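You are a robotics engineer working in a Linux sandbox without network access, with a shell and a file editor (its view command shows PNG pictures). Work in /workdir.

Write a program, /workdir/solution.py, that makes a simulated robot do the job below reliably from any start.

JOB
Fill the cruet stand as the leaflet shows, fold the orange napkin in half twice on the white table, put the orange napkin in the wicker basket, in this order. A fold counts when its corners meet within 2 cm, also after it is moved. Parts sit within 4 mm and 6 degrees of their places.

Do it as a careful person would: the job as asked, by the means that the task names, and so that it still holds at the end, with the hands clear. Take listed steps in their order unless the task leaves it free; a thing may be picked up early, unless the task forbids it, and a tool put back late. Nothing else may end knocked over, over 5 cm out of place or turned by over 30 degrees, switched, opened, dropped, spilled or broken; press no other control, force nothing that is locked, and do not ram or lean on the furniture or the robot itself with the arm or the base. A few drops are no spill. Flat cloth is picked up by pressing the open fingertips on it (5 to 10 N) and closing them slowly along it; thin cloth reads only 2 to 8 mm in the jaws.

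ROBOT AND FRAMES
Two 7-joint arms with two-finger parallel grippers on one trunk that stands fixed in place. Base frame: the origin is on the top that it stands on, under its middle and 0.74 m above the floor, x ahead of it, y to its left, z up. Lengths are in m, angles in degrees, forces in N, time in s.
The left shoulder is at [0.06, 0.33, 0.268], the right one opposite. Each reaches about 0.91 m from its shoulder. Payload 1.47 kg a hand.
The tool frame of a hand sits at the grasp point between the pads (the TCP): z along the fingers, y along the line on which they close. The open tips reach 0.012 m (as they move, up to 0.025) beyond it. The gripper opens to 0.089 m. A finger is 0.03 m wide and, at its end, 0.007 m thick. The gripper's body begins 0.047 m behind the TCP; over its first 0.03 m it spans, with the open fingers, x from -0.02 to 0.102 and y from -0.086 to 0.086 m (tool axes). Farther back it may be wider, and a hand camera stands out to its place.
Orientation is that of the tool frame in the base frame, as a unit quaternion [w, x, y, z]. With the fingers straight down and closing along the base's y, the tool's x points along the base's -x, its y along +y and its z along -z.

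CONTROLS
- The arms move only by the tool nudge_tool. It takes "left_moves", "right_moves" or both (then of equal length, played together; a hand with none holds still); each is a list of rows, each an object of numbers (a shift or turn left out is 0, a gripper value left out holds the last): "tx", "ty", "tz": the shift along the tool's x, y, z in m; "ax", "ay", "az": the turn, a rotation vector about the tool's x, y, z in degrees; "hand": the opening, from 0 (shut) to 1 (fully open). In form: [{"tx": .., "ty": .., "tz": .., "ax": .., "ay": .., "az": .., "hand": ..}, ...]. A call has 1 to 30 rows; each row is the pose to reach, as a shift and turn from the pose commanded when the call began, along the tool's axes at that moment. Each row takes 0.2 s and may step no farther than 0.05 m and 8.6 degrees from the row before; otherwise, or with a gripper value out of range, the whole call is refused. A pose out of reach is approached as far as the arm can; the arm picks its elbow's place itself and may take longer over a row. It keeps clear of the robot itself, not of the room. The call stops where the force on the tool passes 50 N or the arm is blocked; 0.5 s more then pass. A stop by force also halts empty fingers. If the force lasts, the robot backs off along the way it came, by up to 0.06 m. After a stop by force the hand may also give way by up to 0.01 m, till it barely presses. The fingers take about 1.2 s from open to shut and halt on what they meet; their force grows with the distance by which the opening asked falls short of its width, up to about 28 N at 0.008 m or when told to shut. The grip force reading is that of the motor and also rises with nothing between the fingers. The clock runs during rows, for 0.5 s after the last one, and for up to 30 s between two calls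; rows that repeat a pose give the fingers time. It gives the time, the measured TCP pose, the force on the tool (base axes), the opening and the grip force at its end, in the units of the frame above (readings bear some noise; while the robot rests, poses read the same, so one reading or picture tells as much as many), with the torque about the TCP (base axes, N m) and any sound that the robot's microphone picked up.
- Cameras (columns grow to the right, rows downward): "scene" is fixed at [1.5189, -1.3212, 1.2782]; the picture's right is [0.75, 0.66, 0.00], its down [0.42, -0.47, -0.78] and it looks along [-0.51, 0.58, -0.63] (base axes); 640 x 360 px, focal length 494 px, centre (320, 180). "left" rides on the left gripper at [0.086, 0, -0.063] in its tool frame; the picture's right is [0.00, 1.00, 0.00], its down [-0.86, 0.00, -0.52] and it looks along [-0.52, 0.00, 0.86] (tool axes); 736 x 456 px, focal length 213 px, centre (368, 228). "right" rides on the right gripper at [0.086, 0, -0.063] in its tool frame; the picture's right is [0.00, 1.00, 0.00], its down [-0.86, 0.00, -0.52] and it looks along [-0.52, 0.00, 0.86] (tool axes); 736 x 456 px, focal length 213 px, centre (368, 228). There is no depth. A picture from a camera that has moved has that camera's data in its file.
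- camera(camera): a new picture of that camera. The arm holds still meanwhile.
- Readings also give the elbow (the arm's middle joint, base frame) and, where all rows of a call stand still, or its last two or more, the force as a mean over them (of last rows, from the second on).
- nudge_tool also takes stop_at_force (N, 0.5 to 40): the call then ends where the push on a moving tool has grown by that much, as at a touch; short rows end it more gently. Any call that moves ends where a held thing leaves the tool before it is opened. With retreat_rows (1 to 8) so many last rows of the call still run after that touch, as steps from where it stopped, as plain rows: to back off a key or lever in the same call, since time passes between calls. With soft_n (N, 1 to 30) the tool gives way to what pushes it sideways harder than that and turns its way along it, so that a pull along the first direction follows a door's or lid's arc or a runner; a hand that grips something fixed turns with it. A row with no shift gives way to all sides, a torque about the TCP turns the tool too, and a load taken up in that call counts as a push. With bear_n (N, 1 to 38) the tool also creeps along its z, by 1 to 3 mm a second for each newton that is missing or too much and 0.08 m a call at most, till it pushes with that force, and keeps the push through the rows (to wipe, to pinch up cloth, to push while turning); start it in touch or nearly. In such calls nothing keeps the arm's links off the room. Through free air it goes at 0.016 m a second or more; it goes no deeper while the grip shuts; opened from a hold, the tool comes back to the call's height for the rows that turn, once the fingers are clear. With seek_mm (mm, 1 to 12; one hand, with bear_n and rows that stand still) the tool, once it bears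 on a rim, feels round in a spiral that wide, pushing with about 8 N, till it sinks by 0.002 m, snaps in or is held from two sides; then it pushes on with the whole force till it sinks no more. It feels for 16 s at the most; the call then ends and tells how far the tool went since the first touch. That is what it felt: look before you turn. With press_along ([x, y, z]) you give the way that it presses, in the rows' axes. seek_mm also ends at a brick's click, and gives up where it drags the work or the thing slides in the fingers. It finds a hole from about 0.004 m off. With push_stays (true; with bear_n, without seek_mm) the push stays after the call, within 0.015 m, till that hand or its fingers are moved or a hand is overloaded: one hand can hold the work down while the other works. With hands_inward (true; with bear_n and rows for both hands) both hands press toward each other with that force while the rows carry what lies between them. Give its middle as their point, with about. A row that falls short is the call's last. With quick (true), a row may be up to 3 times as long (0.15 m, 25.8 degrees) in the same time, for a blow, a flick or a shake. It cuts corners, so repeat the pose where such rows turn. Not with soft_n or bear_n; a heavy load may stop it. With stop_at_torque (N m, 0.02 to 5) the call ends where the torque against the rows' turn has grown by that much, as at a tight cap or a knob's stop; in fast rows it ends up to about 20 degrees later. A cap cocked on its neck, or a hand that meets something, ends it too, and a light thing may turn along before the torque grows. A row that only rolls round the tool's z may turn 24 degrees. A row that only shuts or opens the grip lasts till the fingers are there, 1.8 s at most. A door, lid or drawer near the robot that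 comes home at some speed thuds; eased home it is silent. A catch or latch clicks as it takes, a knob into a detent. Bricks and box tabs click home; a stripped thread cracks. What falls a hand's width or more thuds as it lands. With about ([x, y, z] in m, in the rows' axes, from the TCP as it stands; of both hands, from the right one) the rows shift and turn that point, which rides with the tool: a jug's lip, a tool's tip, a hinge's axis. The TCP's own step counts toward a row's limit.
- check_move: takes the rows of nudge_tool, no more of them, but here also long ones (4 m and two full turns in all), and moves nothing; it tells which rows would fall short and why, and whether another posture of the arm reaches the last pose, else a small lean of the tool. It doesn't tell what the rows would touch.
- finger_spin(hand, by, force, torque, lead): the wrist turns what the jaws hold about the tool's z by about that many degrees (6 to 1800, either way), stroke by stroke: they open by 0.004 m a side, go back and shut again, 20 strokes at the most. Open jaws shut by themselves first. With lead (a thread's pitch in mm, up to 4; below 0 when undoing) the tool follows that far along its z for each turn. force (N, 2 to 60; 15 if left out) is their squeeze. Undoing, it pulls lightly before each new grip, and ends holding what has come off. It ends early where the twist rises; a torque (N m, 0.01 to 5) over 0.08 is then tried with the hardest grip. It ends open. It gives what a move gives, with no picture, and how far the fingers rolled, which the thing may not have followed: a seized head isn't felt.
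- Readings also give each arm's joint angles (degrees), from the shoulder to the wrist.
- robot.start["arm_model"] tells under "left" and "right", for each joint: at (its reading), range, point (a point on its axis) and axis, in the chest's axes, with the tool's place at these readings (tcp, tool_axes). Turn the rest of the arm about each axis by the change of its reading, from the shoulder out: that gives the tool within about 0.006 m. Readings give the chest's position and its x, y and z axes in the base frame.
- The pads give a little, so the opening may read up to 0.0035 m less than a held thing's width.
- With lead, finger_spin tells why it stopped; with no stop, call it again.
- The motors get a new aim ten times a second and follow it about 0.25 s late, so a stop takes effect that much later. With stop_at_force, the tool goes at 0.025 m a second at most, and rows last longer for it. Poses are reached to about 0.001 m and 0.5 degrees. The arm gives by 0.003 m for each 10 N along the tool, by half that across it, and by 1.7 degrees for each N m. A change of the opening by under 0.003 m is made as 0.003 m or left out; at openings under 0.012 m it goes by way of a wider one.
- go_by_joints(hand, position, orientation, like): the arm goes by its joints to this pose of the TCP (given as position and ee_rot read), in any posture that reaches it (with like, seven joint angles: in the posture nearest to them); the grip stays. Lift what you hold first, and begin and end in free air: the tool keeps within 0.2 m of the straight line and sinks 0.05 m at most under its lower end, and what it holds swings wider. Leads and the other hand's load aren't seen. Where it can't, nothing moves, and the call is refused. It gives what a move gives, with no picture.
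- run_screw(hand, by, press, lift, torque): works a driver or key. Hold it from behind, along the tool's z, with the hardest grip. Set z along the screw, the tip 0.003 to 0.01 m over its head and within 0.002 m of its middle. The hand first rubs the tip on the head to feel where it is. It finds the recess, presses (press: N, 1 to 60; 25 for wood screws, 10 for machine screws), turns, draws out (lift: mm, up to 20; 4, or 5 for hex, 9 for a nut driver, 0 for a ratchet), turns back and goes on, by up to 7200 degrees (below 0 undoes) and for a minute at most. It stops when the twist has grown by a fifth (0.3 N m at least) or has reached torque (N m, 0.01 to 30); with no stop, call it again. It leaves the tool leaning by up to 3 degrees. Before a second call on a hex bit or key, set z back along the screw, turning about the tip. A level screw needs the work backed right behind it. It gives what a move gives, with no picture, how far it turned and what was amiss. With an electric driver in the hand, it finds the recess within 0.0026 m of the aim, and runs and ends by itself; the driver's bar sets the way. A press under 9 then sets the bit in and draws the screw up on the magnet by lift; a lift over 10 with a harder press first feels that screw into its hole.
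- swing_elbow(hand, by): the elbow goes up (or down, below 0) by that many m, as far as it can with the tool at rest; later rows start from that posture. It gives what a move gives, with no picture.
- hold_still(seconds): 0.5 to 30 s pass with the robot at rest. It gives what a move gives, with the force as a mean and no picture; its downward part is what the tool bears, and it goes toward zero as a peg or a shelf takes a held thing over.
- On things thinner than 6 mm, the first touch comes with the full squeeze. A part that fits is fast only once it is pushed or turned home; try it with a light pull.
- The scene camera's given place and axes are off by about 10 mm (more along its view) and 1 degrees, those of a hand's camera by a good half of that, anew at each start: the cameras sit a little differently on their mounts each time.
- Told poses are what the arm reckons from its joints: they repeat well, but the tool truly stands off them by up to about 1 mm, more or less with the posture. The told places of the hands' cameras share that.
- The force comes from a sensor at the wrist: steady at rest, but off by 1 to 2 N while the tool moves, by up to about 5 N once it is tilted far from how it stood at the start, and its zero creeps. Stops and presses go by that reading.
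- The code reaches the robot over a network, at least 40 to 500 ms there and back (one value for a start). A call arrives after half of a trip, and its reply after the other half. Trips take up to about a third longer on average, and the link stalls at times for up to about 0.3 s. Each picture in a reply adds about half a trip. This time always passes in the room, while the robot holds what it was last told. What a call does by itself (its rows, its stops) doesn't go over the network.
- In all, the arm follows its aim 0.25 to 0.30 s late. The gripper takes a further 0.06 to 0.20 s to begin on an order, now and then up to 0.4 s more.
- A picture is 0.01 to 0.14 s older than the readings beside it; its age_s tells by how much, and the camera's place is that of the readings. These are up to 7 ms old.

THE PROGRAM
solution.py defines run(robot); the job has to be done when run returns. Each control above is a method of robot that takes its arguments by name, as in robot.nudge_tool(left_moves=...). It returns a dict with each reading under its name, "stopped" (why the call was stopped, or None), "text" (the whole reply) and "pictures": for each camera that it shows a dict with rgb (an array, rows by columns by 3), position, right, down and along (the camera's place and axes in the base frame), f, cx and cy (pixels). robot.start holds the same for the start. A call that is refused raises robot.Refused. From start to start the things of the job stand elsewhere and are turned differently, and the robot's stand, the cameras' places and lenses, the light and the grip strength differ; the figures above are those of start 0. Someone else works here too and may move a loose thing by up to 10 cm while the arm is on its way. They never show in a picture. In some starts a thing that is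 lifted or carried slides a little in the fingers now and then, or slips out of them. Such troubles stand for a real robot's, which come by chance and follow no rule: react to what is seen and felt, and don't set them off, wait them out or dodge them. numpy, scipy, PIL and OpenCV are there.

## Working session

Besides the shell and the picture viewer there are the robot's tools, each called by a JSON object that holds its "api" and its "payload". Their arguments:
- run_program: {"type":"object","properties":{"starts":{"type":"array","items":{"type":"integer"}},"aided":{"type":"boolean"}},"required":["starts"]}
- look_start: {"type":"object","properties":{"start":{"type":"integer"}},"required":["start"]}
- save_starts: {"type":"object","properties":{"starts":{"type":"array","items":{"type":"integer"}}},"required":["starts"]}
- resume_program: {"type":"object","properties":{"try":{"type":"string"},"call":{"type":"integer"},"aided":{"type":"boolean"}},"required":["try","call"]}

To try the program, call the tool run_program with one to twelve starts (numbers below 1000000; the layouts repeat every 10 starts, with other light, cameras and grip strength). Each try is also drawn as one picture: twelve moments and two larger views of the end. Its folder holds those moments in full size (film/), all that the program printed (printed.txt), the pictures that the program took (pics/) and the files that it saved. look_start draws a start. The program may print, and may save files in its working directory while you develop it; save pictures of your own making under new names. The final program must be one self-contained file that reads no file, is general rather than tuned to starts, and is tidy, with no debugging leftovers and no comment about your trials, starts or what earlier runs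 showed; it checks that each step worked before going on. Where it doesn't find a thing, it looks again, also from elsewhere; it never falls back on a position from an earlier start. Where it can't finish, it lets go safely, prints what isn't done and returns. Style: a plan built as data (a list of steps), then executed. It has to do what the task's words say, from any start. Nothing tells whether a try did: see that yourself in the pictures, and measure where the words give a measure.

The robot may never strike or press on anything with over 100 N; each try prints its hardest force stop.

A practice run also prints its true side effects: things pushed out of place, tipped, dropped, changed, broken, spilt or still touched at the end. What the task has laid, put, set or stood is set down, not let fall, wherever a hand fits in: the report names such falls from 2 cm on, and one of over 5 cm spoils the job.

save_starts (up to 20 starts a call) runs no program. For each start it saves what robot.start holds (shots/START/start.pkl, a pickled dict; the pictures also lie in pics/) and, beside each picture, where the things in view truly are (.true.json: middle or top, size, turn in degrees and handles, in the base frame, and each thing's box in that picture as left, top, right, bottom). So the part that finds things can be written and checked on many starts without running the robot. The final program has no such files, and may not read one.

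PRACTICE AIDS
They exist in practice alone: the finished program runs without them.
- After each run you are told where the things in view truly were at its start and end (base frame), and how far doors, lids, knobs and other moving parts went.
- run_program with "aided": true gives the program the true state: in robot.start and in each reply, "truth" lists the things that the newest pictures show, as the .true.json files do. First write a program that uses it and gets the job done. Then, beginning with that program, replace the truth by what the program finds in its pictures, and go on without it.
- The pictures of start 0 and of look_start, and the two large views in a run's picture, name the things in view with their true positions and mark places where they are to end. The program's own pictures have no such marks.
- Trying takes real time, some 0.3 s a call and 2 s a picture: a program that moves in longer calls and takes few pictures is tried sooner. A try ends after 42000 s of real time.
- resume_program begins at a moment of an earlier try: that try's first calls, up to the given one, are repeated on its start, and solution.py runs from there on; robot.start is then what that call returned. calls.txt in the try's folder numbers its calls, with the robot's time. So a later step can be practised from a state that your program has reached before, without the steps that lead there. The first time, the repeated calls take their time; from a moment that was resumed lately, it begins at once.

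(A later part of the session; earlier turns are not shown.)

{"api": "run_program", "payload": {"starts": [0,1,2,3,4,5,6,7,8,9,10,12], "aided": true}}

```text
start 0: the program ran to its end; ended at 131 s after 79 calls; force stops 0; side effects: none; picture: runs/012_start0/film.png
truly, at the start (base frame, m): cruet stand middle [0.485, -0.145, 0.082], turned 90.0 degrees; table oil bottle middle [0.676, -0.338, 0.068], turned 81.0 degrees; green sauce bottle middle [0.765, -0.353, 0.068], turned 81.0 degrees; table vinegar bottle middle [0.587, -0.323, 0.068], turned 81.0 degrees; table salt shaker middle [0.629, -0.406, 0.037], turned 81.0 degrees; table pepper shaker middle [0.767, -0.429, 0.037], turned 81.0 degrees; table paprika shaker middle [0.56, -0.394, 0.037], turned 81.0 degrees; toothpick holder middle [0.698, -0.418, 0.037], turned 81.0 degrees; orange napkin middle [0.663, 0.375, 0.0], its own corners [[0.838, 0.196, 0.001], [0.839, 0.54, 0.001], [0.497, 0.547, 0.001], [0.496, 0.203, 0.001]], 100% lying open; white table top [0.39, -0.025, 0.0], turned 90.0 degrees; wicker basket inside top [0.7, 0.006, 0.004], turned 94.0 degrees; cruet leaflet middle [0.229, -0.368, 0.133], turned 86.0 degrees
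truly, at the end (base frame, m): cruet stand middle [0.485, -0.145, 0.082], turned 90.0 degrees; table oil bottle middle [0.676, -0.338, 0.068], turned 81.0 degrees; green sauce bottle middle [0.765, -0.353, 0.068], turned 81.0 degrees; table vinegar bottle middle [0.587, -0.323, 0.068], turned 81.0 degrees; table salt shaker middle [0.629, -0.406, 0.037], turned 81.0 degrees; table pepper shaker middle [0.767, -0.429, 0.037], turned 81.0 degrees; table paprika shaker middle [0.56, -0.394, 0.037], turned 81.0 degrees; toothpick holder middle [0.698, -0.418, 0.037], turned 81.0 degrees; orange napkin middle [0.672, 0.02, 0.016], its own corners [[0.799, 0.094, 0.005], [0.641, 0.073, 0.037], [0.668, 0.067, 0.06], [0.6, 0.103, 0.015]], 25% lying open; white table top [0.39, -0.025, 0.0], turned 90.0 degrees; wicker basket inside top [0.7, 0.006, 0.004], turned 94.0 degrees; wicker basket middle [0.7, 0.006, 0.019], turned 94.0 degrees; brown cruet tray middle [0.671, -0.37, 0.006], turned 81.0 degrees
truly, parts that move: burger press plunger slides from 0 (shut) to 85 (open) mm: -0 at the start, -0 to -0 on the way, -0 at the end; salad spinner lid turns from 0 (shut) to 105 (open) degrees: -0 at the start, -0 to -0 on the way, -0 at the end; salad spinner basket turns from 0 (shut) to 360 (open) degrees: -0 at the start, -0 to -0 on the way, -0 at the end
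((90, 0.02, 0.08, 0), 0, 1)
 pinch [[0.0028, 0.0028], [0.0028, 0.0028], [0.0028, 0.0028]]
fold1 [7, 26, 0] [7, 3, 0] 0.021
 pinch [[0.0068, 0.004], [0.0048, 0.0036], [0.002, 0.0036]]
 up [5, 5, 1] [21, 23, 0]
 laid [-44, 15, -23] [-64, -8, -23] [-5, -5, -2]
fold2 [-46, 19, -5] [-66, -4, -5] [-9, -3, -1] 0.036
 pinch [[0.006, 0.004], [0.0056, 0.0036], [0.0056, 0.0036]]
 up [-59, 49, -30] [39, 44, -173] [-31, 19, -20]
 laid [-54, 61, -31] [142, 57, -56] [-29, 30, -15]
basket [-68, 36, -45] [131, 27, -55] [-27, 6, -23] 0.06 0.25

start 1: the program ran to its end; ended at 101 s after 45 calls; force stops 0; side effects: basket napkin is still touched; picture: runs/012_start1/film.png
truly, at the start (base frame, m): cruet stand middle [0.485, -0.045, 0.082], turned 90.0 degrees; table oil bottle middle [0.684, -0.261, 0.068], turned 88.0 degrees; green sauce bottle middle [0.774, -0.265, 0.068], turned 88.0 degrees; table vinegar bottle middle [0.594, -0.257, 0.068], turned 88.0 degrees; table salt shaker middle [0.646, -0.334, 0.037], turned 88.0 degrees; table pepper shaker middle [0.785, -0.34, 0.037], turned 88.0 degrees; table paprika shaker middle [0.576, -0.331, 0.037], turned 88.0 degrees; toothpick holder middle [0.716, -0.337, 0.037], turned 88.0 degrees; orange napkin middle [0.612, 0.437, 0.0], its own corners [[0.8, 0.272, 0.001], [0.774, 0.615, 0.001], [0.433, 0.595, 0.001], [0.459, 0.252, 0.001]], 100% lying open; white table top [0.39, 0.075, 0.0], turned 90.0 degrees; wicker basket inside top [0.693, 0.087, 0.004], turned 91.0 degrees; cruet leaflet middle [0.27, -0.297, 0.133], turned 90.0 degrees
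truly, at the end (base frame, m): cruet stand middle [0.485, -0.045, 0.082], turned 90.0 degrees; table oil bottle middle [0.684, -0.261, 0.068], turned 88.0 degrees; green sauce bottle middle [0.774, -0.265, 0.068], turned 88.0 degrees; table vinegar bottle middle [0.594, -0.257, 0.068], turned 88.0 degrees; table salt shaker middle [0.646, -0.334, 0.037], turned 88.0 degrees; table pepper shaker middle [0.785, -0.34, 0.037], turned 88.0 degrees; table paprika shaker middle [0.576, -0.331, 0.037], turned 88.0 degrees; toothpick holder middle [0.716, -0.337, 0.037], turned 88.0 degrees; orange napkin middle [0.39, 0.214, 0.058], its own corners [[0.257, 0.309, 0.001], [0.494, 0.264, 0.139], [0.497, 0.268, 0.142], [0.267, 0.319, 0.001]], 33% lying open; white table top [0.39, 0.075, 0.0], turned 90.0 degrees; wicker basket inside top [0.695, 0.087, 0.004], turned 90.0 degrees; wicker basket middle [0.695, 0.087, 0.019], turned 90.0 degrees
truly, parts that move: burger press plunger slides from 0 (shut) to 85 (open) mm: -0 at the start, -0 to -0 on the way, -0 at the end; salad spinner lid turns from 0 (shut) to 105 (open) degrees: -0 at the start, -0 to -0 on the way, -0 at the end; salad spinner basket turns from 0 (shut) to 360 (open) degrees: -0 at the start, -0 to -0 on the way, -0 at the end
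((90, 0.02, 0.08, 0), -90, 0)
 pinch [[0.0028, 0.0028], [0.0028, 0.0028], [0.0028, 0.0028]]
fold1 [-2, 3, 1] [-2, 1, 0] 0.02
 pinch [[0.0073, 0.0035], [0.0021, 0.0035], [0.0021, 0.0035]]
 up [3, 4, 3] [10, 10, 0]
TROUBLE f2:up left cannot reach [0.29766321 0.27895523 0.014     ]

start 2: the program ran to its end; ended at 76 s after 32 calls; force stops 1, the hardest at 62 N; side effects: napkin basket is still touched; picture: runs/012_start2/film.png
truly, at the start (base frame, m): cruet stand middle [0.485, -0.249, 0.082], turned 91.0 degrees; table oil bottle middle [0.639, -0.441, 0.068], turned 93.0 degrees; green sauce bottle middle [0.729, -0.436, 0.068], turned 93.0 degrees; table vinegar bottle middle [0.549, -0.446, 0.068], turned 93.0 degrees; table salt shaker middle [0.608, -0.518, 0.037], turned 93.0 degrees; table pepper shaker middle [0.748, -0.51, 0.037], turned 93.0 degrees; table paprika shaker middle [0.538, -0.521, 0.037], turned 93.0 degrees; toothpick holder middle [0.678, -0.514, 0.037], turned 93.0 degrees; orange napkin middle [0.619, 0.246, 0.0], its own corners [[0.805, 0.078, 0.001], [0.784, 0.421, 0.001], [0.442, 0.407, 0.001], [0.463, 0.064, 0.001]], 100% lying open; white table top [0.39, -0.125, 0.0], turned 90.0 degrees; wicker basket inside top [0.699, -0.117, 0.004], turned 88.0 degrees; cruet leaflet middle [0.239, -0.46, 0.133], turned 93.0 degrees; wicker basket middle [0.699, -0.117, 0.019], turned 88.0 degrees
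truly, at the end (base frame, m): cruet stand middle [0.485, -0.249, 0.082], turned 91.0 degrees; table oil bottle middle [0.639, -0.441, 0.068], turned 93.0 degrees; green sauce bottle middle [0.729, -0.436, 0.068], turned 93.0 degrees; table vinegar bottle middle [0.549, -0.446, 0.068], turned 93.0 degrees; table salt shaker middle [0.608, -0.518, 0.037], turned 93.0 degrees; table pepper shaker middle [0.748, -0.51, 0.037], turned 93.0 degrees; table paprika shaker middle [0.538, -0.521, 0.037], turned 93.0 degrees; toothpick holder middle [0.678, -0.514, 0.037], turned 93.0 degrees; orange napkin middle [0.396, 0.021, 0.003], its own corners [[0.213, 0.084, 0.001], [0.557, 0.09, 0.001], [0.577, 0.09, 0.001], [0.241, 0.085, 0.001]], 51% lying open; white table top [0.39, -0.125, 0.0], turned 90.0 degrees; wicker basket inside top [0.702, -0.116, 0.004], turned 88.0 degrees; wicker basket middle [0.702, -0.116, 0.019], turned 88.0 degrees; brown cruet tray middle [0.641, -0.474, 0.006], turned 93.0 degrees
truly, parts that move: burger press plunger slides from 0 (shut) to 85 (open) mm: -0 at the start, -0 to -0 on the way, -0 at the end; salad spinner lid turns from 0 (shut) to 105 (open) degrees: -0 at the start, -0 to -0 on the way, -0 at the end; salad spinner basket turns from 0 (shut) to 360 (open) degrees: -0 at the start, -0 to -0 on the way, -0 at the end
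((90, 0.02, 0.08, 0), 90, 1)
 pinch [[0.0024, 0.0029], [0.0024, 0.0029], [0.0024, 0.0029]]
fold1 [28, 1, 0] [20, 0, 0] 0.022
TROUBLE f2:hover stopped in row 4 (right hand): the force on the tool passed its limit at 62 N (the readings are from after the stop); the commanded pose is now the measured one

start 3: the program ran to its end; ended at 88 s after 45 calls; force stops 0; side effects: basket napkin is still touched; picture: runs/012_start3/film.png
truly, at the start (base frame, m): cruet stand middle [0.466, 0.052, 0.082], turned 91.0 degrees; table oil bottle middle [0.665, -0.168, 0.068], turned 87.0 degrees; green sauce bottle middle [0.755, -0.174, 0.068], turned 87.0 degrees; table vinegar bottle middle [0.575, -0.163, 0.068], turned 87.0 degrees; table salt shaker middle [0.626, -0.241, 0.037], turned 87.0 degrees; table pepper shaker middle [0.766, -0.249, 0.037], turned 87.0 degrees; table paprika shaker middle [0.556, -0.237, 0.037], turned 87.0 degrees; toothpick holder middle [0.696, -0.245, 0.037], turned 87.0 degrees; orange napkin middle [0.645, 0.561, 0.0], its own corners [[0.838, 0.402, 0.001], [0.802, 0.743, 0.001], [0.461, 0.714, 0.001], [0.497, 0.372, 0.001]], 100% lying open; white table top [0.39, 0.175, 0.0], turned 90.0 degrees; wicker basket inside top [0.71, 0.126, 0.004], turned 93.0 degrees
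truly, at the end (base frame, m): cruet stand middle [0.466, 0.052, 0.082], turned 91.0 degrees; table oil bottle middle [0.665, -0.168, 0.068], turned 87.0 degrees; green sauce bottle middle [0.755, -0.174, 0.068], turned 87.0 degrees; table vinegar bottle middle [0.575, -0.163, 0.068], turned 87.0 degrees; table salt shaker middle [0.626, -0.241, 0.037], turned 87.0 degrees; table pepper shaker middle [0.766, -0.249, 0.037], turned 87.0 degrees; table paprika shaker middle [0.556, -0.237, 0.037], turned 87.0 degrees; toothpick holder middle [0.696, -0.245, 0.037], turned 87.0 degrees; orange napkin middle [0.389, 0.315, 0.052], its own corners [[0.236, 0.392, 0.001], [0.493, 0.365, 0.141], [0.496, 0.369, 0.14], [0.24, 0.4, 0.001]], 35% lying open; white table top [0.39, 0.175, 0.0], turned 90.0 degrees; wicker basket inside top [0.711, 0.126, 0.004], turned 93.0 degrees; wicker basket middle [0.711, 0.126, 0.019], turned 93.0 degrees
truly, parts that move: burger press plunger slides from 0 (shut) to 85 (open) mm: -0 at the start, -0 to -0 on the way, -0 at the end; salad spinner lid turns from 0 (shut) to 105 (open) degrees: -0 at the start, -0 to -0 on the way, -0 at the end; salad spinner basket turns from 0 (shut) to 360 (open) degrees: -0 at the start, -0 to -0 on the way, -0 at the end
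((90, 0.012, 0.064, 0), 0, 0)
 pinch [[0.0027, 0.0027], [0.0027, 0.0027], [0.0027, 0.0027]]
fold1 [-2, 2, 1] [-1, 1, 0] 0.019
 pinch [[0.0023, 0.0023], [0.002, 0.0023], [0.002, 0.0023]]
 up [4, 4, -1] [4, 8, 0]
TROUBLE f2:up left cannot reach [0.27531492 0.38675986 0.0466112 ]

start 4: the program ran to its end; ended at 83 s after 45 calls; force stops 0; side effects: basket napkin is still touched; picture: runs/012_start4/film.png
truly, at the start (base frame, m): cruet stand middle [0.485, 0.005, 0.082], turned 90.0 degrees; table oil bottle middle [0.636, -0.18, 0.068], turned 98.0 degrees; green sauce bottle middle [0.725, -0.168, 0.068], turned 98.0 degrees; table vinegar bottle middle [0.547, -0.192, 0.068], turned 98.0 degrees; table salt shaker middle [0.611, -0.259, 0.037], turned 98.0 degrees; table pepper shaker middle [0.75, -0.241, 0.037], turned 98.0 degrees; table paprika shaker middle [0.542, -0.269, 0.037], turned 98.0 degrees; toothpick holder middle [0.68, -0.25, 0.037], turned 98.0 degrees; orange napkin middle [0.647, 0.527, 0.0], its own corners [[0.813, 0.339, 0.001], [0.831, 0.683, 0.001], [0.49, 0.707, 0.001], [0.472, 0.363, 0.001]], 100% lying open; white table top [0.39, 0.125, 0.0], turned 90.0 degrees; wicker basket inside top [0.699, 0.159, 0.004], turned 95.0 degrees; cruet leaflet middle [0.252, -0.215, 0.133], turned 87.0 degrees
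truly, at the end (base frame, m): cruet stand middle [0.485, 0.005, 0.082], turned 90.0 degrees; table oil bottle middle [0.636, -0.18, 0.068], turned 98.0 degrees; green sauce bottle middle [0.725, -0.168, 0.068], turned 98.0 degrees; table vinegar bottle middle [0.547, -0.192, 0.068], turned 98.0 degrees; table salt shaker middle [0.611, -0.259, 0.037], turned 98.0 degrees; table pepper shaker middle [0.75, -0.241, 0.037], turned 98.0 degrees; table paprika shaker middle [0.542, -0.269, 0.037], turned 98.0 degrees; toothpick holder middle [0.68, -0.25, 0.037], turned 98.0 degrees; orange napkin middle [0.379, 0.258, 0.046], its own corners [[0.233, 0.344, 0.001], [0.459, 0.208, 0.039], [0.502, 0.325, 0.142], [0.257, 0.375, 0.001]], 39% lying open; white table top [0.39, 0.125, 0.0], turned 90.0 degrees; wicker basket inside top [0.699, 0.159, 0.004], turned 95.0 degrees; wicker basket middle [0.699, 0.159, 0.019], turned 95.0 degrees
truly, parts that move: burger press plunger slides from 0 (shut) to 85 (open) mm: -0 at the start, -0 to -0 on the way, -0 at the end; salad spinner lid turns from 0 (shut) to 105 (open) degrees: -0 at the start, -0 to -0 on the way, -0 at the end; salad spinner basket turns from 0 (shut) to 360 (open) degrees: -0 at the start, -0 to -0 on the way, -0 at the end
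((90, 0.012, 0.064, 0), -60, 1)
 pinch [[0.0025, 0.0025], [0.0025, 0.0025], [0.0025, 0.0025]]
fold1 [11, 32, 0] [10, 1, 0] 0.02
 pinch [[0.0025, 0.0025], [0.0025, 0.0025], [0.0025, 0.0025]]
 up [20, 118, 104] [25, 31, 0]
TROUBLE f2:up left cannot reach [0.28615593 0.33550885 0.0466112 ]

start 5: the program ran to its end; ended at 143 s after 79 calls; force stops 0; side effects: none; picture: runs/012_start5/film.png
truly, at the start (base frame, m): cruet stand middle [0.485, -0.095, 0.082], turned 90.0 degrees; table oil bottle middle [0.651, -0.292, 0.068], turned 80.0 degrees; green sauce bottle middle [0.739, -0.307, 0.068], turned 80.0 degrees; table vinegar bottle middle [0.562, -0.276, 0.068], turned 80.0 degrees; table salt shaker middle [0.603, -0.36, 0.037], turned 80.0 degrees; table pepper shaker middle [0.741, -0.384, 0.037], turned 80.0 degrees; table paprika shaker middle [0.534, -0.348, 0.037], turned 80.0 degrees; toothpick holder middle [0.672, -0.372, 0.037], turned 80.0 degrees; orange napkin middle [0.665, 0.389, 0.0], its own corners [[0.834, 0.204, 0.001], [0.846, 0.547, 0.001], [0.505, 0.567, 0.001], [0.492, 0.223, 0.001]], 100% lying open; white table top [0.39, 0.025, 0.0], turned 90.0 degrees; wicker basket inside top [0.706, -0.007, 0.004], turned 98.0 degrees; cruet leaflet middle [0.249, -0.325, 0.133], turned 100.0 degrees
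truly, at the end (base frame, m): cruet stand middle [0.485, -0.095, 0.082], turned 90.0 degrees; table oil bottle middle [0.651, -0.292, 0.068], turned 80.0 degrees; green sauce bottle middle [0.739, -0.307, 0.068], turned 80.0 degrees; table vinegar bottle middle [0.562, -0.276, 0.068], turned 80.0 degrees; table salt shaker middle [0.603, -0.36, 0.037], turned 80.0 degrees; table pepper shaker middle [0.741, -0.384, 0.037], turned 80.0 degrees; table paprika shaker middle [0.534, -0.348, 0.037], turned 80.0 degrees; toothpick holder middle [0.672, -0.372, 0.037], turned 80.0 degrees; orange napkin middle [0.694, -0.009, 0.013], its own corners [[0.693, 0.045, 0.005], [0.596, 0.084, 0.022], [0.626, 0.093, 0.005], [0.752, 0.066, 0.005]], 28% lying open; white table top [0.39, 0.025, 0.0], turned 90.0 degrees; wicker basket inside top [0.706, -0.007, 0.004], turned 98.0 degrees; wicker basket middle [0.706, -0.007, 0.019], turned 98.0 degrees; cruet leaflet middle [0.249, -0.325, 0.133], turned 100.0 degrees; brown cruet tray middle [0.645, -0.324, 0.006], turned 80.0 degrees
truly, parts that move: burger press plunger slides from 0 (shut) to 85 (open) mm: -0 at the start, -0 to -0 on the way, -0 at the end; salad spinner lid turns from 0 (shut) to 105 (open) degrees: -0 at the start, -0 to -0 on the way, -0 at the end; salad spinner basket turns from 0 (shut) to 360 (open) degrees: -0 at the start, -0 to -0 on the way, -0 at the end
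((90, 0.035, 0.06, 0), 0, 0)
 pinch [[0.0024, 0.0029], [0.0024, 0.0029], [0.0024, 0.0029]]
fold1 [7, 25, 0] [7, 3, 1] 0.019
 pinch [[0.0079, 0.0043], [0.0065, 0.0029], [0.0016, 0.0029]]
 up [23, -5, 33] [18, 21, 0]
 laid [-71, 27, -21] [-88, 6, -21] [-24, 10, -17]
fold2 [-74, 18, -12] [-91, -3, -12] [-21, 1, -6] 0.042
 pinch [[0.0316, 0.0043], [0.0316, 0.0019], [0.0316, 0.0019]]
 up [29, 95, -250] [-25, 115, -285] [-19, 23, 28]
 laid [114, 23, -23] [55, 2, -23] [-21, 19, 28]
basket [126, -27, 0] [67, -48, 0] [-30, -9, 17] 0.043 0.28

start 6: the program ran to its end; ended at 80 s after 32 calls; force stops 1, the hardest at 73 N; side effects: none; picture: runs/012_start6/film.png
truly, at the start (base frame, m): cruet stand middle [0.485, -0.145, 0.082], turned 90.0 degrees; table oil bottle middle [0.662, -0.338, 0.068], turned 80.0 degrees; green sauce bottle middle [0.75, -0.353, 0.068], turned 80.0 degrees; table vinegar bottle middle [0.573, -0.323, 0.068], turned 80.0 degrees; table salt shaker middle [0.615, -0.406, 0.037], turned 80.0 degrees; table pepper shaker middle [0.753, -0.429, 0.037], turned 80.0 degrees; table paprika shaker middle [0.546, -0.395, 0.037], turned 80.0 degrees; toothpick holder middle [0.684, -0.418, 0.037], turned 80.0 degrees; orange napkin middle [0.582, 0.348, 0.0], its own corners [[0.793, 0.213, 0.001], [0.716, 0.548, 0.001], [0.381, 0.478, 0.001], [0.458, 0.143, 0.001]], 100% lying open; white table top [0.39, -0.025, 0.0], turned 90.0 degrees; wicker basket inside top [0.693, -0.042, 0.004], turned 92.0 degrees; cruet leaflet middle [0.254, -0.394, 0.133], turned 90.0 degrees
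truly, at the end (base frame, m): cruet stand middle [0.485, -0.145, 0.082], turned 90.0 degrees; table oil bottle middle [0.662, -0.338, 0.068], turned 80.0 degrees; green sauce bottle middle [0.75, -0.353, 0.068], turned 80.0 degrees; table vinegar bottle middle [0.573, -0.323, 0.068], turned 80.0 degrees; table salt shaker middle [0.615, -0.406, 0.037], turned 80.0 degrees; table pepper shaker middle [0.753, -0.429, 0.037], turned 80.0 degrees; table paprika shaker middle [0.546, -0.395, 0.037], turned 80.0 degrees; toothpick holder middle [0.684, -0.418, 0.037], turned 80.0 degrees; orange napkin middle [0.39, 0.121, 0.003], its own corners [[0.208, 0.184, 0.001], [0.552, 0.191, 0.001], [0.57, 0.191, 0.001], [0.232, 0.203, 0.001]], 53% lying open; white table top [0.39, -0.025, 0.0], turned 90.0 degrees; wicker basket inside top [0.694, -0.041, 0.004], turned 91.0 degrees; wicker basket middle [0.694, -0.041, 0.019], turned 91.0 degrees; brown cruet tray middle [0.656, -0.371, 0.006], turned 80.0 degrees
truly, parts that move: burger press plunger slides from 0 (shut) to 85 (open) mm: -0 at the start, -0 to -0 on the way, -0 at the end; salad spinner lid turns from 0 (shut) to 105 (open) degrees: -0 at the start, -0 to -0 on the way, -0 at the end; salad spinner basket turns from 0 (shut) to 360 (open) degrees: -0 at the start, -0 to -0 on the way, -0 at the end
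((90, 0.03, 0.07, 0), -90, 1)
 pinch [[0.0024, 0.0033], [0.0024, 0.0033], [0.0024, 0.0033]]
fold1 [24, 19, 0] [18, 0, 0] 0.021
TROUBLE f2:hover stopped in row 4 (right hand): the force on the tool passed its limit at 73 N (the readings are from after the stop); the commanded pose is now the measured one

start 7: the program ran to its end; ended at 87 s after 43 calls; force stops 0; side effects: basket napkin is still touched; picture: runs/012_start7/film.png
truly, at the start (base frame, m): cruet stand middle [0.485, -0.145, 0.082], turned 90.0 degrees; table oil bottle middle [0.654, -0.334, 0.068], turned 94.0 degrees; green sauce bottle middle [0.744, -0.328, 0.068], turned 94.0 degrees; table vinegar bottle middle [0.565, -0.341, 0.068], turned 94.0 degrees; table salt shaker middle [0.625, -0.412, 0.037], turned 94.0 degrees; table pepper shaker middle [0.764, -0.402, 0.037], turned 94.0 degrees; table paprika shaker middle [0.555, -0.416, 0.037], turned 94.0 degrees; toothpick holder middle [0.694, -0.407, 0.037], turned 94.0 degrees; orange napkin middle [0.653, 0.349, 0.0], its own corners [[0.836, 0.179, 0.001], [0.821, 0.522, 0.001], [0.479, 0.513, 0.001], [0.494, 0.17, 0.001]], 100% lying open; white table top [0.39, -0.025, 0.0], turned 90.0 degrees; wicker basket inside top [0.694, -0.009, 0.004], turned 88.0 degrees
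truly, at the end (base frame, m): cruet stand middle [0.485, -0.145, 0.082], turned 90.0 degrees; table oil bottle middle [0.654, -0.334, 0.068], turned 94.0 degrees; green sauce bottle middle [0.744, -0.328, 0.068], turned 94.0 degrees; table vinegar bottle middle [0.565, -0.341, 0.068], turned 94.0 degrees; table salt shaker middle [0.625, -0.412, 0.037], turned 94.0 degrees; table pepper shaker middle [0.764, -0.402, 0.037], turned 94.0 degrees; table paprika shaker middle [0.555, -0.416, 0.037], turned 94.0 degrees; toothpick holder middle [0.694, -0.407, 0.037], turned 94.0 degrees; orange napkin middle [0.385, 0.121, 0.046], its own corners [[0.226, 0.19, 0.001], [0.474, 0.157, 0.139], [0.473, 0.159, 0.145], [0.227, 0.194, 0.001]], 36% lying open; white table top [0.39, -0.025, 0.0], turned 90.0 degrees; wicker basket inside top [0.694, -0.009, 0.004], turned 88.0 degrees; wicker basket middle [0.694, -0.009, 0.019], turned 88.0 degrees
truly, parts that move: burger press plunger slides from 0 (shut) to 85 (open) mm: -0 at the start, -0 to -0 on the way, -0 at the end; salad spinner lid turns from 0 (shut) to 105 (open) degrees: -0 at the start, -0 to -0 on the way, -0 at the end; salad spinner basket turns from 0 (shut) to 360 (open) degrees: -0 at the start, -0 to -0 on the way, -0 at the end
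((0, 0.0245, 0.055, 3), -90, 0)
 pinch [[0.0032, 0.0028], [0.0032, 0.0028], [0.0032, 0.0028]]
fold1 [-1, 4, 1] [0, 3, 1] 0.019
 pinch [[0.0068, 0.0028], [0.002, 0.0028], [0.002, 0.0028]]
 up [0, 2, 6] [1, 4, 0]
TROUBLE f2:up left cannot reach [0.27058142 0.15540862 0.0466112 ]

start 8: the program ran to its end; ended at 158 s after 78 calls; force stops 0; side effects: none; picture: runs/012_start8/film.png
truly, at the start (base frame, m): cruet stand middle [0.472, -0.242, 0.082], turned 89.0 degrees; table oil bottle middle [0.676, -0.435, 0.068], turned 96.0 degrees; green sauce bottle middle [0.765, -0.425, 0.068], turned 96.0 degrees; table vinegar bottle middle [0.586, -0.445, 0.068], turned 96.0 degrees; table salt shaker middle [0.649, -0.514, 0.037], turned 96.0 degrees; table pepper shaker middle [0.788, -0.498, 0.037], turned 96.0 degrees; table paprika shaker middle [0.58, -0.521, 0.037], turned 96.0 degrees; toothpick holder middle [0.719, -0.506, 0.037], turned 96.0 degrees; orange napkin middle [0.638, 0.286, 0.0], its own corners [[0.808, 0.102, 0.001], [0.818, 0.445, 0.001], [0.477, 0.463, 0.001], [0.466, 0.119, 0.001]], 100% lying open; white table top [0.39, -0.125, 0.0], turned 90.0 degrees; wicker basket inside top [0.697, -0.11, 0.004], turned 100.0 degrees; cruet leaflet middle [0.269, -0.472, 0.133], turned 95.0 degrees; wicker basket middle [0.697, -0.11, 0.019], turned 100.0 degrees
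truly, at the end (base frame, m): cruet stand middle [0.472, -0.242, 0.082], turned 89.0 degrees; table oil bottle middle [0.676, -0.435, 0.068], turned 96.0 degrees; green sauce bottle middle [0.765, -0.425, 0.068], turned 96.0 degrees; table vinegar bottle middle [0.586, -0.445, 0.068], turned 96.0 degrees; table salt shaker middle [0.649, -0.514, 0.037], turned 96.0 degrees; table pepper shaker middle [0.788, -0.498, 0.037], turned 96.0 degrees; table paprika shaker middle [0.58, -0.521, 0.037], turned 96.0 degrees; toothpick holder middle [0.719, -0.506, 0.037], turned 96.0 degrees; orange napkin middle [0.695, -0.092, 0.015], its own corners [[0.684, 0.005, 0.005], [0.646, -0.072, 0.036], [0.596, -0.064, 0.005], [0.664, -0.077, 0.006]], 25% lying open; white table top [0.39, -0.125, 0.0], turned 90.0 degrees; wicker basket inside top [0.697, -0.11, 0.004], turned 100.0 degrees; wicker basket middle [0.697, -0.11, 0.019], turned 100.0 degrees; brown cruet tray middle [0.679, -0.468, 0.006], turned 96.0 degrees
truly, parts that move: burger press plunger slides from 0 (shut) to 85 (open) mm: -0 at the start, -0 to -0 on the way, -0 at the end; salad spinner lid turns from 0 (shut) to 105 (open) degrees: -0 at the start, -0 to -0 on the way, -0 at the end; salad spinner basket turns from 0 (shut) to 360 (open) degrees: -0 at the start, -0 to -0 on the way, -0 at the end
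((0, 0.037, 0.05, 0), -90, 1)
 pinch [[0.0027, 0.0027], [0.0027, 0.0027], [0.0027, 0.0027]]
fold1 [-2, 5, 1] [-2, 2, 0] 0.02
 pinch [[0.0073, 0.0035], [0.0019, 0.0032], [0.0019, 0.0027]]
 up [-14, 10, 10] [-1, 6, 0]
 laid [-45, 55, -10] [-45, 48, -10] [1, -16, 1]
fold2 [-1, 21, -2] [-1, 14, -2] [49, -47, 12] 0.033
 pinch [[0.0016, 0.0032], [0.0016, 0.0027], [0.0016, 0.0027]]
 up [-2, -18, -21] [-40, 62, -170] [25, -1, 43]
 laid [54, 6, 0] [74, 88, 0] [38, 8, 31]
basket [68, -13, 1] [88, 69, 0] [50, -8, 31] 0.047 0.25

start 9: the program ran to its end; ended at 136 s after 78 calls; force stops 0; side effects: none; picture: runs/012_start9/film.png
truly, at the start (base frame, m): cruet stand middle [0.464, -0.236, 0.082], turned 92.0 degrees; table oil bottle middle [0.669, -0.44, 0.068], turned 94.0 degrees; green sauce bottle middle [0.759, -0.433, 0.068], turned 94.0 degrees; table vinegar bottle middle [0.579, -0.446, 0.068], turned 94.0 degrees; table salt shaker middle [0.639, -0.517, 0.037], turned 94.0 degrees; table pepper shaker middle [0.779, -0.507, 0.037], turned 94.0 degrees; table paprika shaker middle [0.57, -0.522, 0.037], turned 94.0 degrees; toothpick holder middle [0.709, -0.512, 0.037], turned 94.0 degrees; orange napkin middle [0.611, 0.243, 0.0], its own corners [[0.772, 0.051, 0.001], [0.798, 0.394, 0.001], [0.458, 0.427, 0.001], [0.432, 0.084, 0.001]], 100% lying open; white table top [0.39, -0.125, 0.0], turned 90.0 degrees; wicker basket inside top [0.706, -0.089, 0.004], turned 88.0 degrees; cruet leaflet middle [0.261, -0.465, 0.133], turned 93.0 degrees
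truly, at the end (base frame, m): cruet stand middle [0.464, -0.236, 0.082], turned 92.0 degrees; table oil bottle middle [0.669, -0.44, 0.068], turned 94.0 degrees; green sauce bottle middle [0.759, -0.433, 0.068], turned 94.0 degrees; table vinegar bottle middle [0.579, -0.446, 0.068], turned 94.0 degrees; table salt shaker middle [0.639, -0.517, 0.037], turned 94.0 degrees; table pepper shaker middle [0.779, -0.507, 0.037], turned 94.0 degrees; table paprika shaker middle [0.57, -0.522, 0.037], turned 94.0 degrees; toothpick holder middle [0.709, -0.512, 0.037], turned 94.0 degrees; orange napkin middle [0.673, -0.049, 0.018], its own corners [[0.623, 0.021, 0.018], [0.631, -0.001, 0.056], [0.598, -0.075, 0.034], [0.634, 0.029, 0.022]], 19% lying open; white table top [0.39, -0.125, 0.0], turned 90.0 degrees; wicker basket inside top [0.706, -0.089, 0.004], turned 88.0 degrees; wicker basket middle [0.706, -0.089, 0.019], turned 88.0 degrees; cruet leaflet middle [0.261, -0.465, 0.133], turned 93.0 degrees; brown cruet tray middle [0.671, -0.473, 0.006], turned 94.0 degrees
truly, parts that move: burger press plunger slides from 0 (shut) to 85 (open) mm: -0 at the start, -0 to -0 on the way, -0 at the end; salad spinner lid turns from 0 (shut) to 105 (open) degrees: -0 at the start, -0 to -0 on the way, -0 at the end; salad spinner basket turns from 0 (shut) to 360 (open) degrees: -0 at the start, -0 to -0 on the way, -0 at the end
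((90, 0.025, 0.087, 0), 0, 0)
 pinch [[0.0027, 0.0027], [0.0027, 0.0027], [0.0027, 0.0027]]
fold1 [6, 21, 0] [9, 1, 0] 0.02
 pinch [[0.0068, 0.004], [0.002, 0.004], [0.002, 0.004]]
 up [4, 2, 13] [24, 28, 0]
 laid [-48, 22, -28] [-72, -6, -28] [-3, -2, -10]
fold2 [-42, 24, -28] [-66, -4, -28] [-8, 0, -9] 0.037
 pinch [[0.032, 0.0064], [0.032, 0.0052], [0.032, 0.0048]]
 up [-31, 57, -31] [-44, 63, -45] [-15, 22, -1]
 laid [-29, 57, -30] [-43, 63, -48] [-15, 22, 0]
basket [36, 104, -12] [25, 96, -16] [33, 74, 22] 0.066 0.19

start 10: the program ran to its end; ended at 162 s after 76 calls; force stops 0; side effects: none; picture: runs/012_start10/film.png
truly, at the start (base frame, m): cruet stand middle [0.485, -0.145, 0.082], turned 90.0 degrees; table oil bottle middle [0.676, -0.338, 0.068], turned 81.0 degrees; green sauce bottle middle [0.765, -0.353, 0.068], turned 81.0 degrees; table vinegar bottle middle [0.587, -0.323, 0.068], turned 81.0 degrees; table salt shaker middle [0.629, -0.406, 0.037], turned 81.0 degrees; table pepper shaker middle [0.767, -0.429, 0.037], turned 81.0 degrees; table paprika shaker middle [0.56, -0.394, 0.037], turned 81.0 degrees; toothpick holder middle [0.698, -0.418, 0.037], turned 81.0 degrees; orange napkin middle [0.663, 0.375, 0.0], its own corners [[0.838, 0.196, 0.001], [0.839, 0.54, 0.001], [0.497, 0.547, 0.001], [0.496, 0.203, 0.001]], 100% lying open; white table top [0.39, -0.025, 0.0], turned 90.0 degrees; wicker basket inside top [0.7, 0.006, 0.004], turned 94.0 degrees; cruet leaflet middle [0.229, -0.368, 0.133], turned 86.0 degrees; wicker basket middle [0.7, 0.006, 0.019], turned 94.0 degrees
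truly, at the end (base frame, m): cruet stand middle [0.485, -0.145, 0.082], turned 90.0 degrees; table oil bottle middle [0.676, -0.338, 0.068], turned 81.0 degrees; green sauce bottle middle [0.765, -0.353, 0.068], turned 81.0 degrees; table vinegar bottle middle [0.587, -0.323, 0.068], turned 81.0 degrees; table salt shaker middle [0.629, -0.406, 0.037], turned 81.0 degrees; table pepper shaker middle [0.767, -0.429, 0.037], turned 81.0 degrees; table paprika shaker middle [0.56, -0.394, 0.037], turned 81.0 degrees; toothpick holder middle [0.698, -0.418, 0.037], turned 81.0 degrees; orange napkin middle [0.672, 0.055, 0.022], its own corners [[0.767, 0.072, 0.006], [0.798, 0.072, 0.02], [0.806, 0.102, 0.005], [0.549, 0.146, 0.001]], 30% lying open; white table top [0.39, -0.025, 0.0], turned 90.0 degrees; wicker basket inside top [0.7, 0.006, 0.004], turned 94.0 degrees; wicker basket middle [0.7, 0.006, 0.019], turned 94.0 degrees; brown cruet tray middle [0.671, -0.37, 0.006], turned 81.0 degrees
truly, parts that move: burger press plunger slides from 0 (shut) to 85 (open) mm: -0 at the start, -0 to -0 on the way, -0 at the end; salad spinner lid turns from 0 (shut) to 105 (open) degrees: -0 at the start, -0 to -0 on the way, -0 at the end; salad spinner basket turns from 0 (shut) to 360 (open) degrees: -0 at the start, -0 to -0 on the way, -0 at the end
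((90, 0.02, 0.08, 0), None, 1)
 pinch [[0.0027, 0.0035], [0.0027, 0.0032], [0.0027, 0.0032]]
fold1 [8, 23, 0] [10, 0, 0] 0.021
 pinch [[0.0027, 0.0065], [0.0027, 0.0027], [0.0027, 0.0027]]
fold2 [-22, -23, 0] [10, -76, 0] [-5, -17, 0] 0.05
 pinch [[0.0, 0.0035], [0.0, 0.0035], [0.0, 0.0035]]
 up [13, -15, -211] [-31, -42, -25] [-14, -18, 0]
 laid [-241, 26, -35] [-23, -46, -27] [-13, -19, -2]
basket [-257, 44, -4] [-39, -30, 1] [-8, -30, 15] 0.058 0.3

start 12: the program ran to its end; ended at 157 s after 76 calls; force stops 0; side effects: none; picture: runs/012_start12/film.png
truly, at the start (base frame, m): cruet stand middle [0.485, -0.249, 0.082], turned 91.0 degrees; table oil bottle middle [0.639, -0.441, 0.068], turned 93.0 degrees; green sauce bottle middle [0.729, -0.436, 0.068], turned 93.0 degrees; table vinegar bottle middle [0.549, -0.446, 0.068], turned 93.0 degrees; table salt shaker middle [0.608, -0.518, 0.037], turned 93.0 degrees; table pepper shaker middle [0.748, -0.51, 0.037], turned 93.0 degrees; table paprika shaker middle [0.538, -0.521, 0.037], turned 93.0 degrees; toothpick holder middle [0.678, -0.514, 0.037], turned 93.0 degrees; orange napkin middle [0.619, 0.246, 0.0], its own corners [[0.805, 0.078, 0.001], [0.784, 0.421, 0.001], [0.442, 0.407, 0.001], [0.463, 0.064, 0.001]], 100% lying open; white table top [0.39, -0.125, 0.0], turned 90.0 degrees; wicker basket inside top [0.699, -0.117, 0.004], turned 88.0 degrees; cruet leaflet middle [0.239, -0.46, 0.133], turned 93.0 degrees
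truly, at the end (base frame, m): cruet stand middle [0.485, -0.249, 0.082], turned 91.0 degrees; table oil bottle middle [0.639, -0.441, 0.068], turned 93.0 degrees; green sauce bottle middle [0.729, -0.436, 0.068], turned 93.0 degrees; table vinegar bottle middle [0.549, -0.446, 0.068], turned 93.0 degrees; table salt shaker middle [0.608, -0.518, 0.037], turned 93.0 degrees; table pepper shaker middle [0.748, -0.51, 0.037], turned 93.0 degrees; table paprika shaker middle [0.538, -0.521, 0.037], turned 93.0 degrees; toothpick holder middle [0.678, -0.514, 0.037], turned 93.0 degrees; orange napkin middle [0.692, -0.113, 0.021], its own corners [[0.791, -0.041, 0.02], [0.777, -0.067, 0.017], [0.811, -0.033, 0.014], [0.572, -0.15, 0.055]], 20% lying open; white table top [0.39, -0.125, 0.0], turned 90.0 degrees; wicker basket inside top [0.699, -0.117, 0.004], turned 88.0 degrees; wicker basket middle [0.699, -0.117, 0.019], turned 88.0 degrees; cruet leaflet middle [0.239, -0.46, 0.133], turned 93.0 degrees; brown cruet tray middle [0.641, -0.474, 0.006], turned 93.0 degrees
truly, parts that move: burger press plunger slides from 0 (shut) to 85 (open) mm: -0 at the start, -0 to -0 on the way, -0 at the end; salad spinner lid turns from 0 (shut) to 105 (open) degrees: -0 at the start, -0 to -0 on the way, -0 at the end; salad spinner basket turns from 0 (shut) to 360 (open) degrees: -0 at the start, -0 to -0 on the way, -0 at the end
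((90, 0.02, 0.08, 0), None, 0)
 pinch [[0.0032, 0.0027], [0.0032, 0.0027], [0.0032, 0.0025]]
fold1 [-3, 4, 1] [-1, 3, 0] 0.019
 pinch [[0.0035, 0.0112], [0.0032, 0.0107], [0.0032, 0.0107]]
fold2 [-24, 10, 0] [27, -61, 0] [16, -91, 12] 0.034
 pinch [[0.0325, 0.0035], [0.0325, 0.0035], [0.0325, 0.0035]]
 up [-21, -33, -255] [-18, -18, 8] [-36, -42, -1]
 laid [-228, -114, 14] [-20, 0, -8] [-29, -29, -17]
basket [-239, -117, 41] [-20, -8, 6] [-34, -34, 3] 0.059 0.2
```

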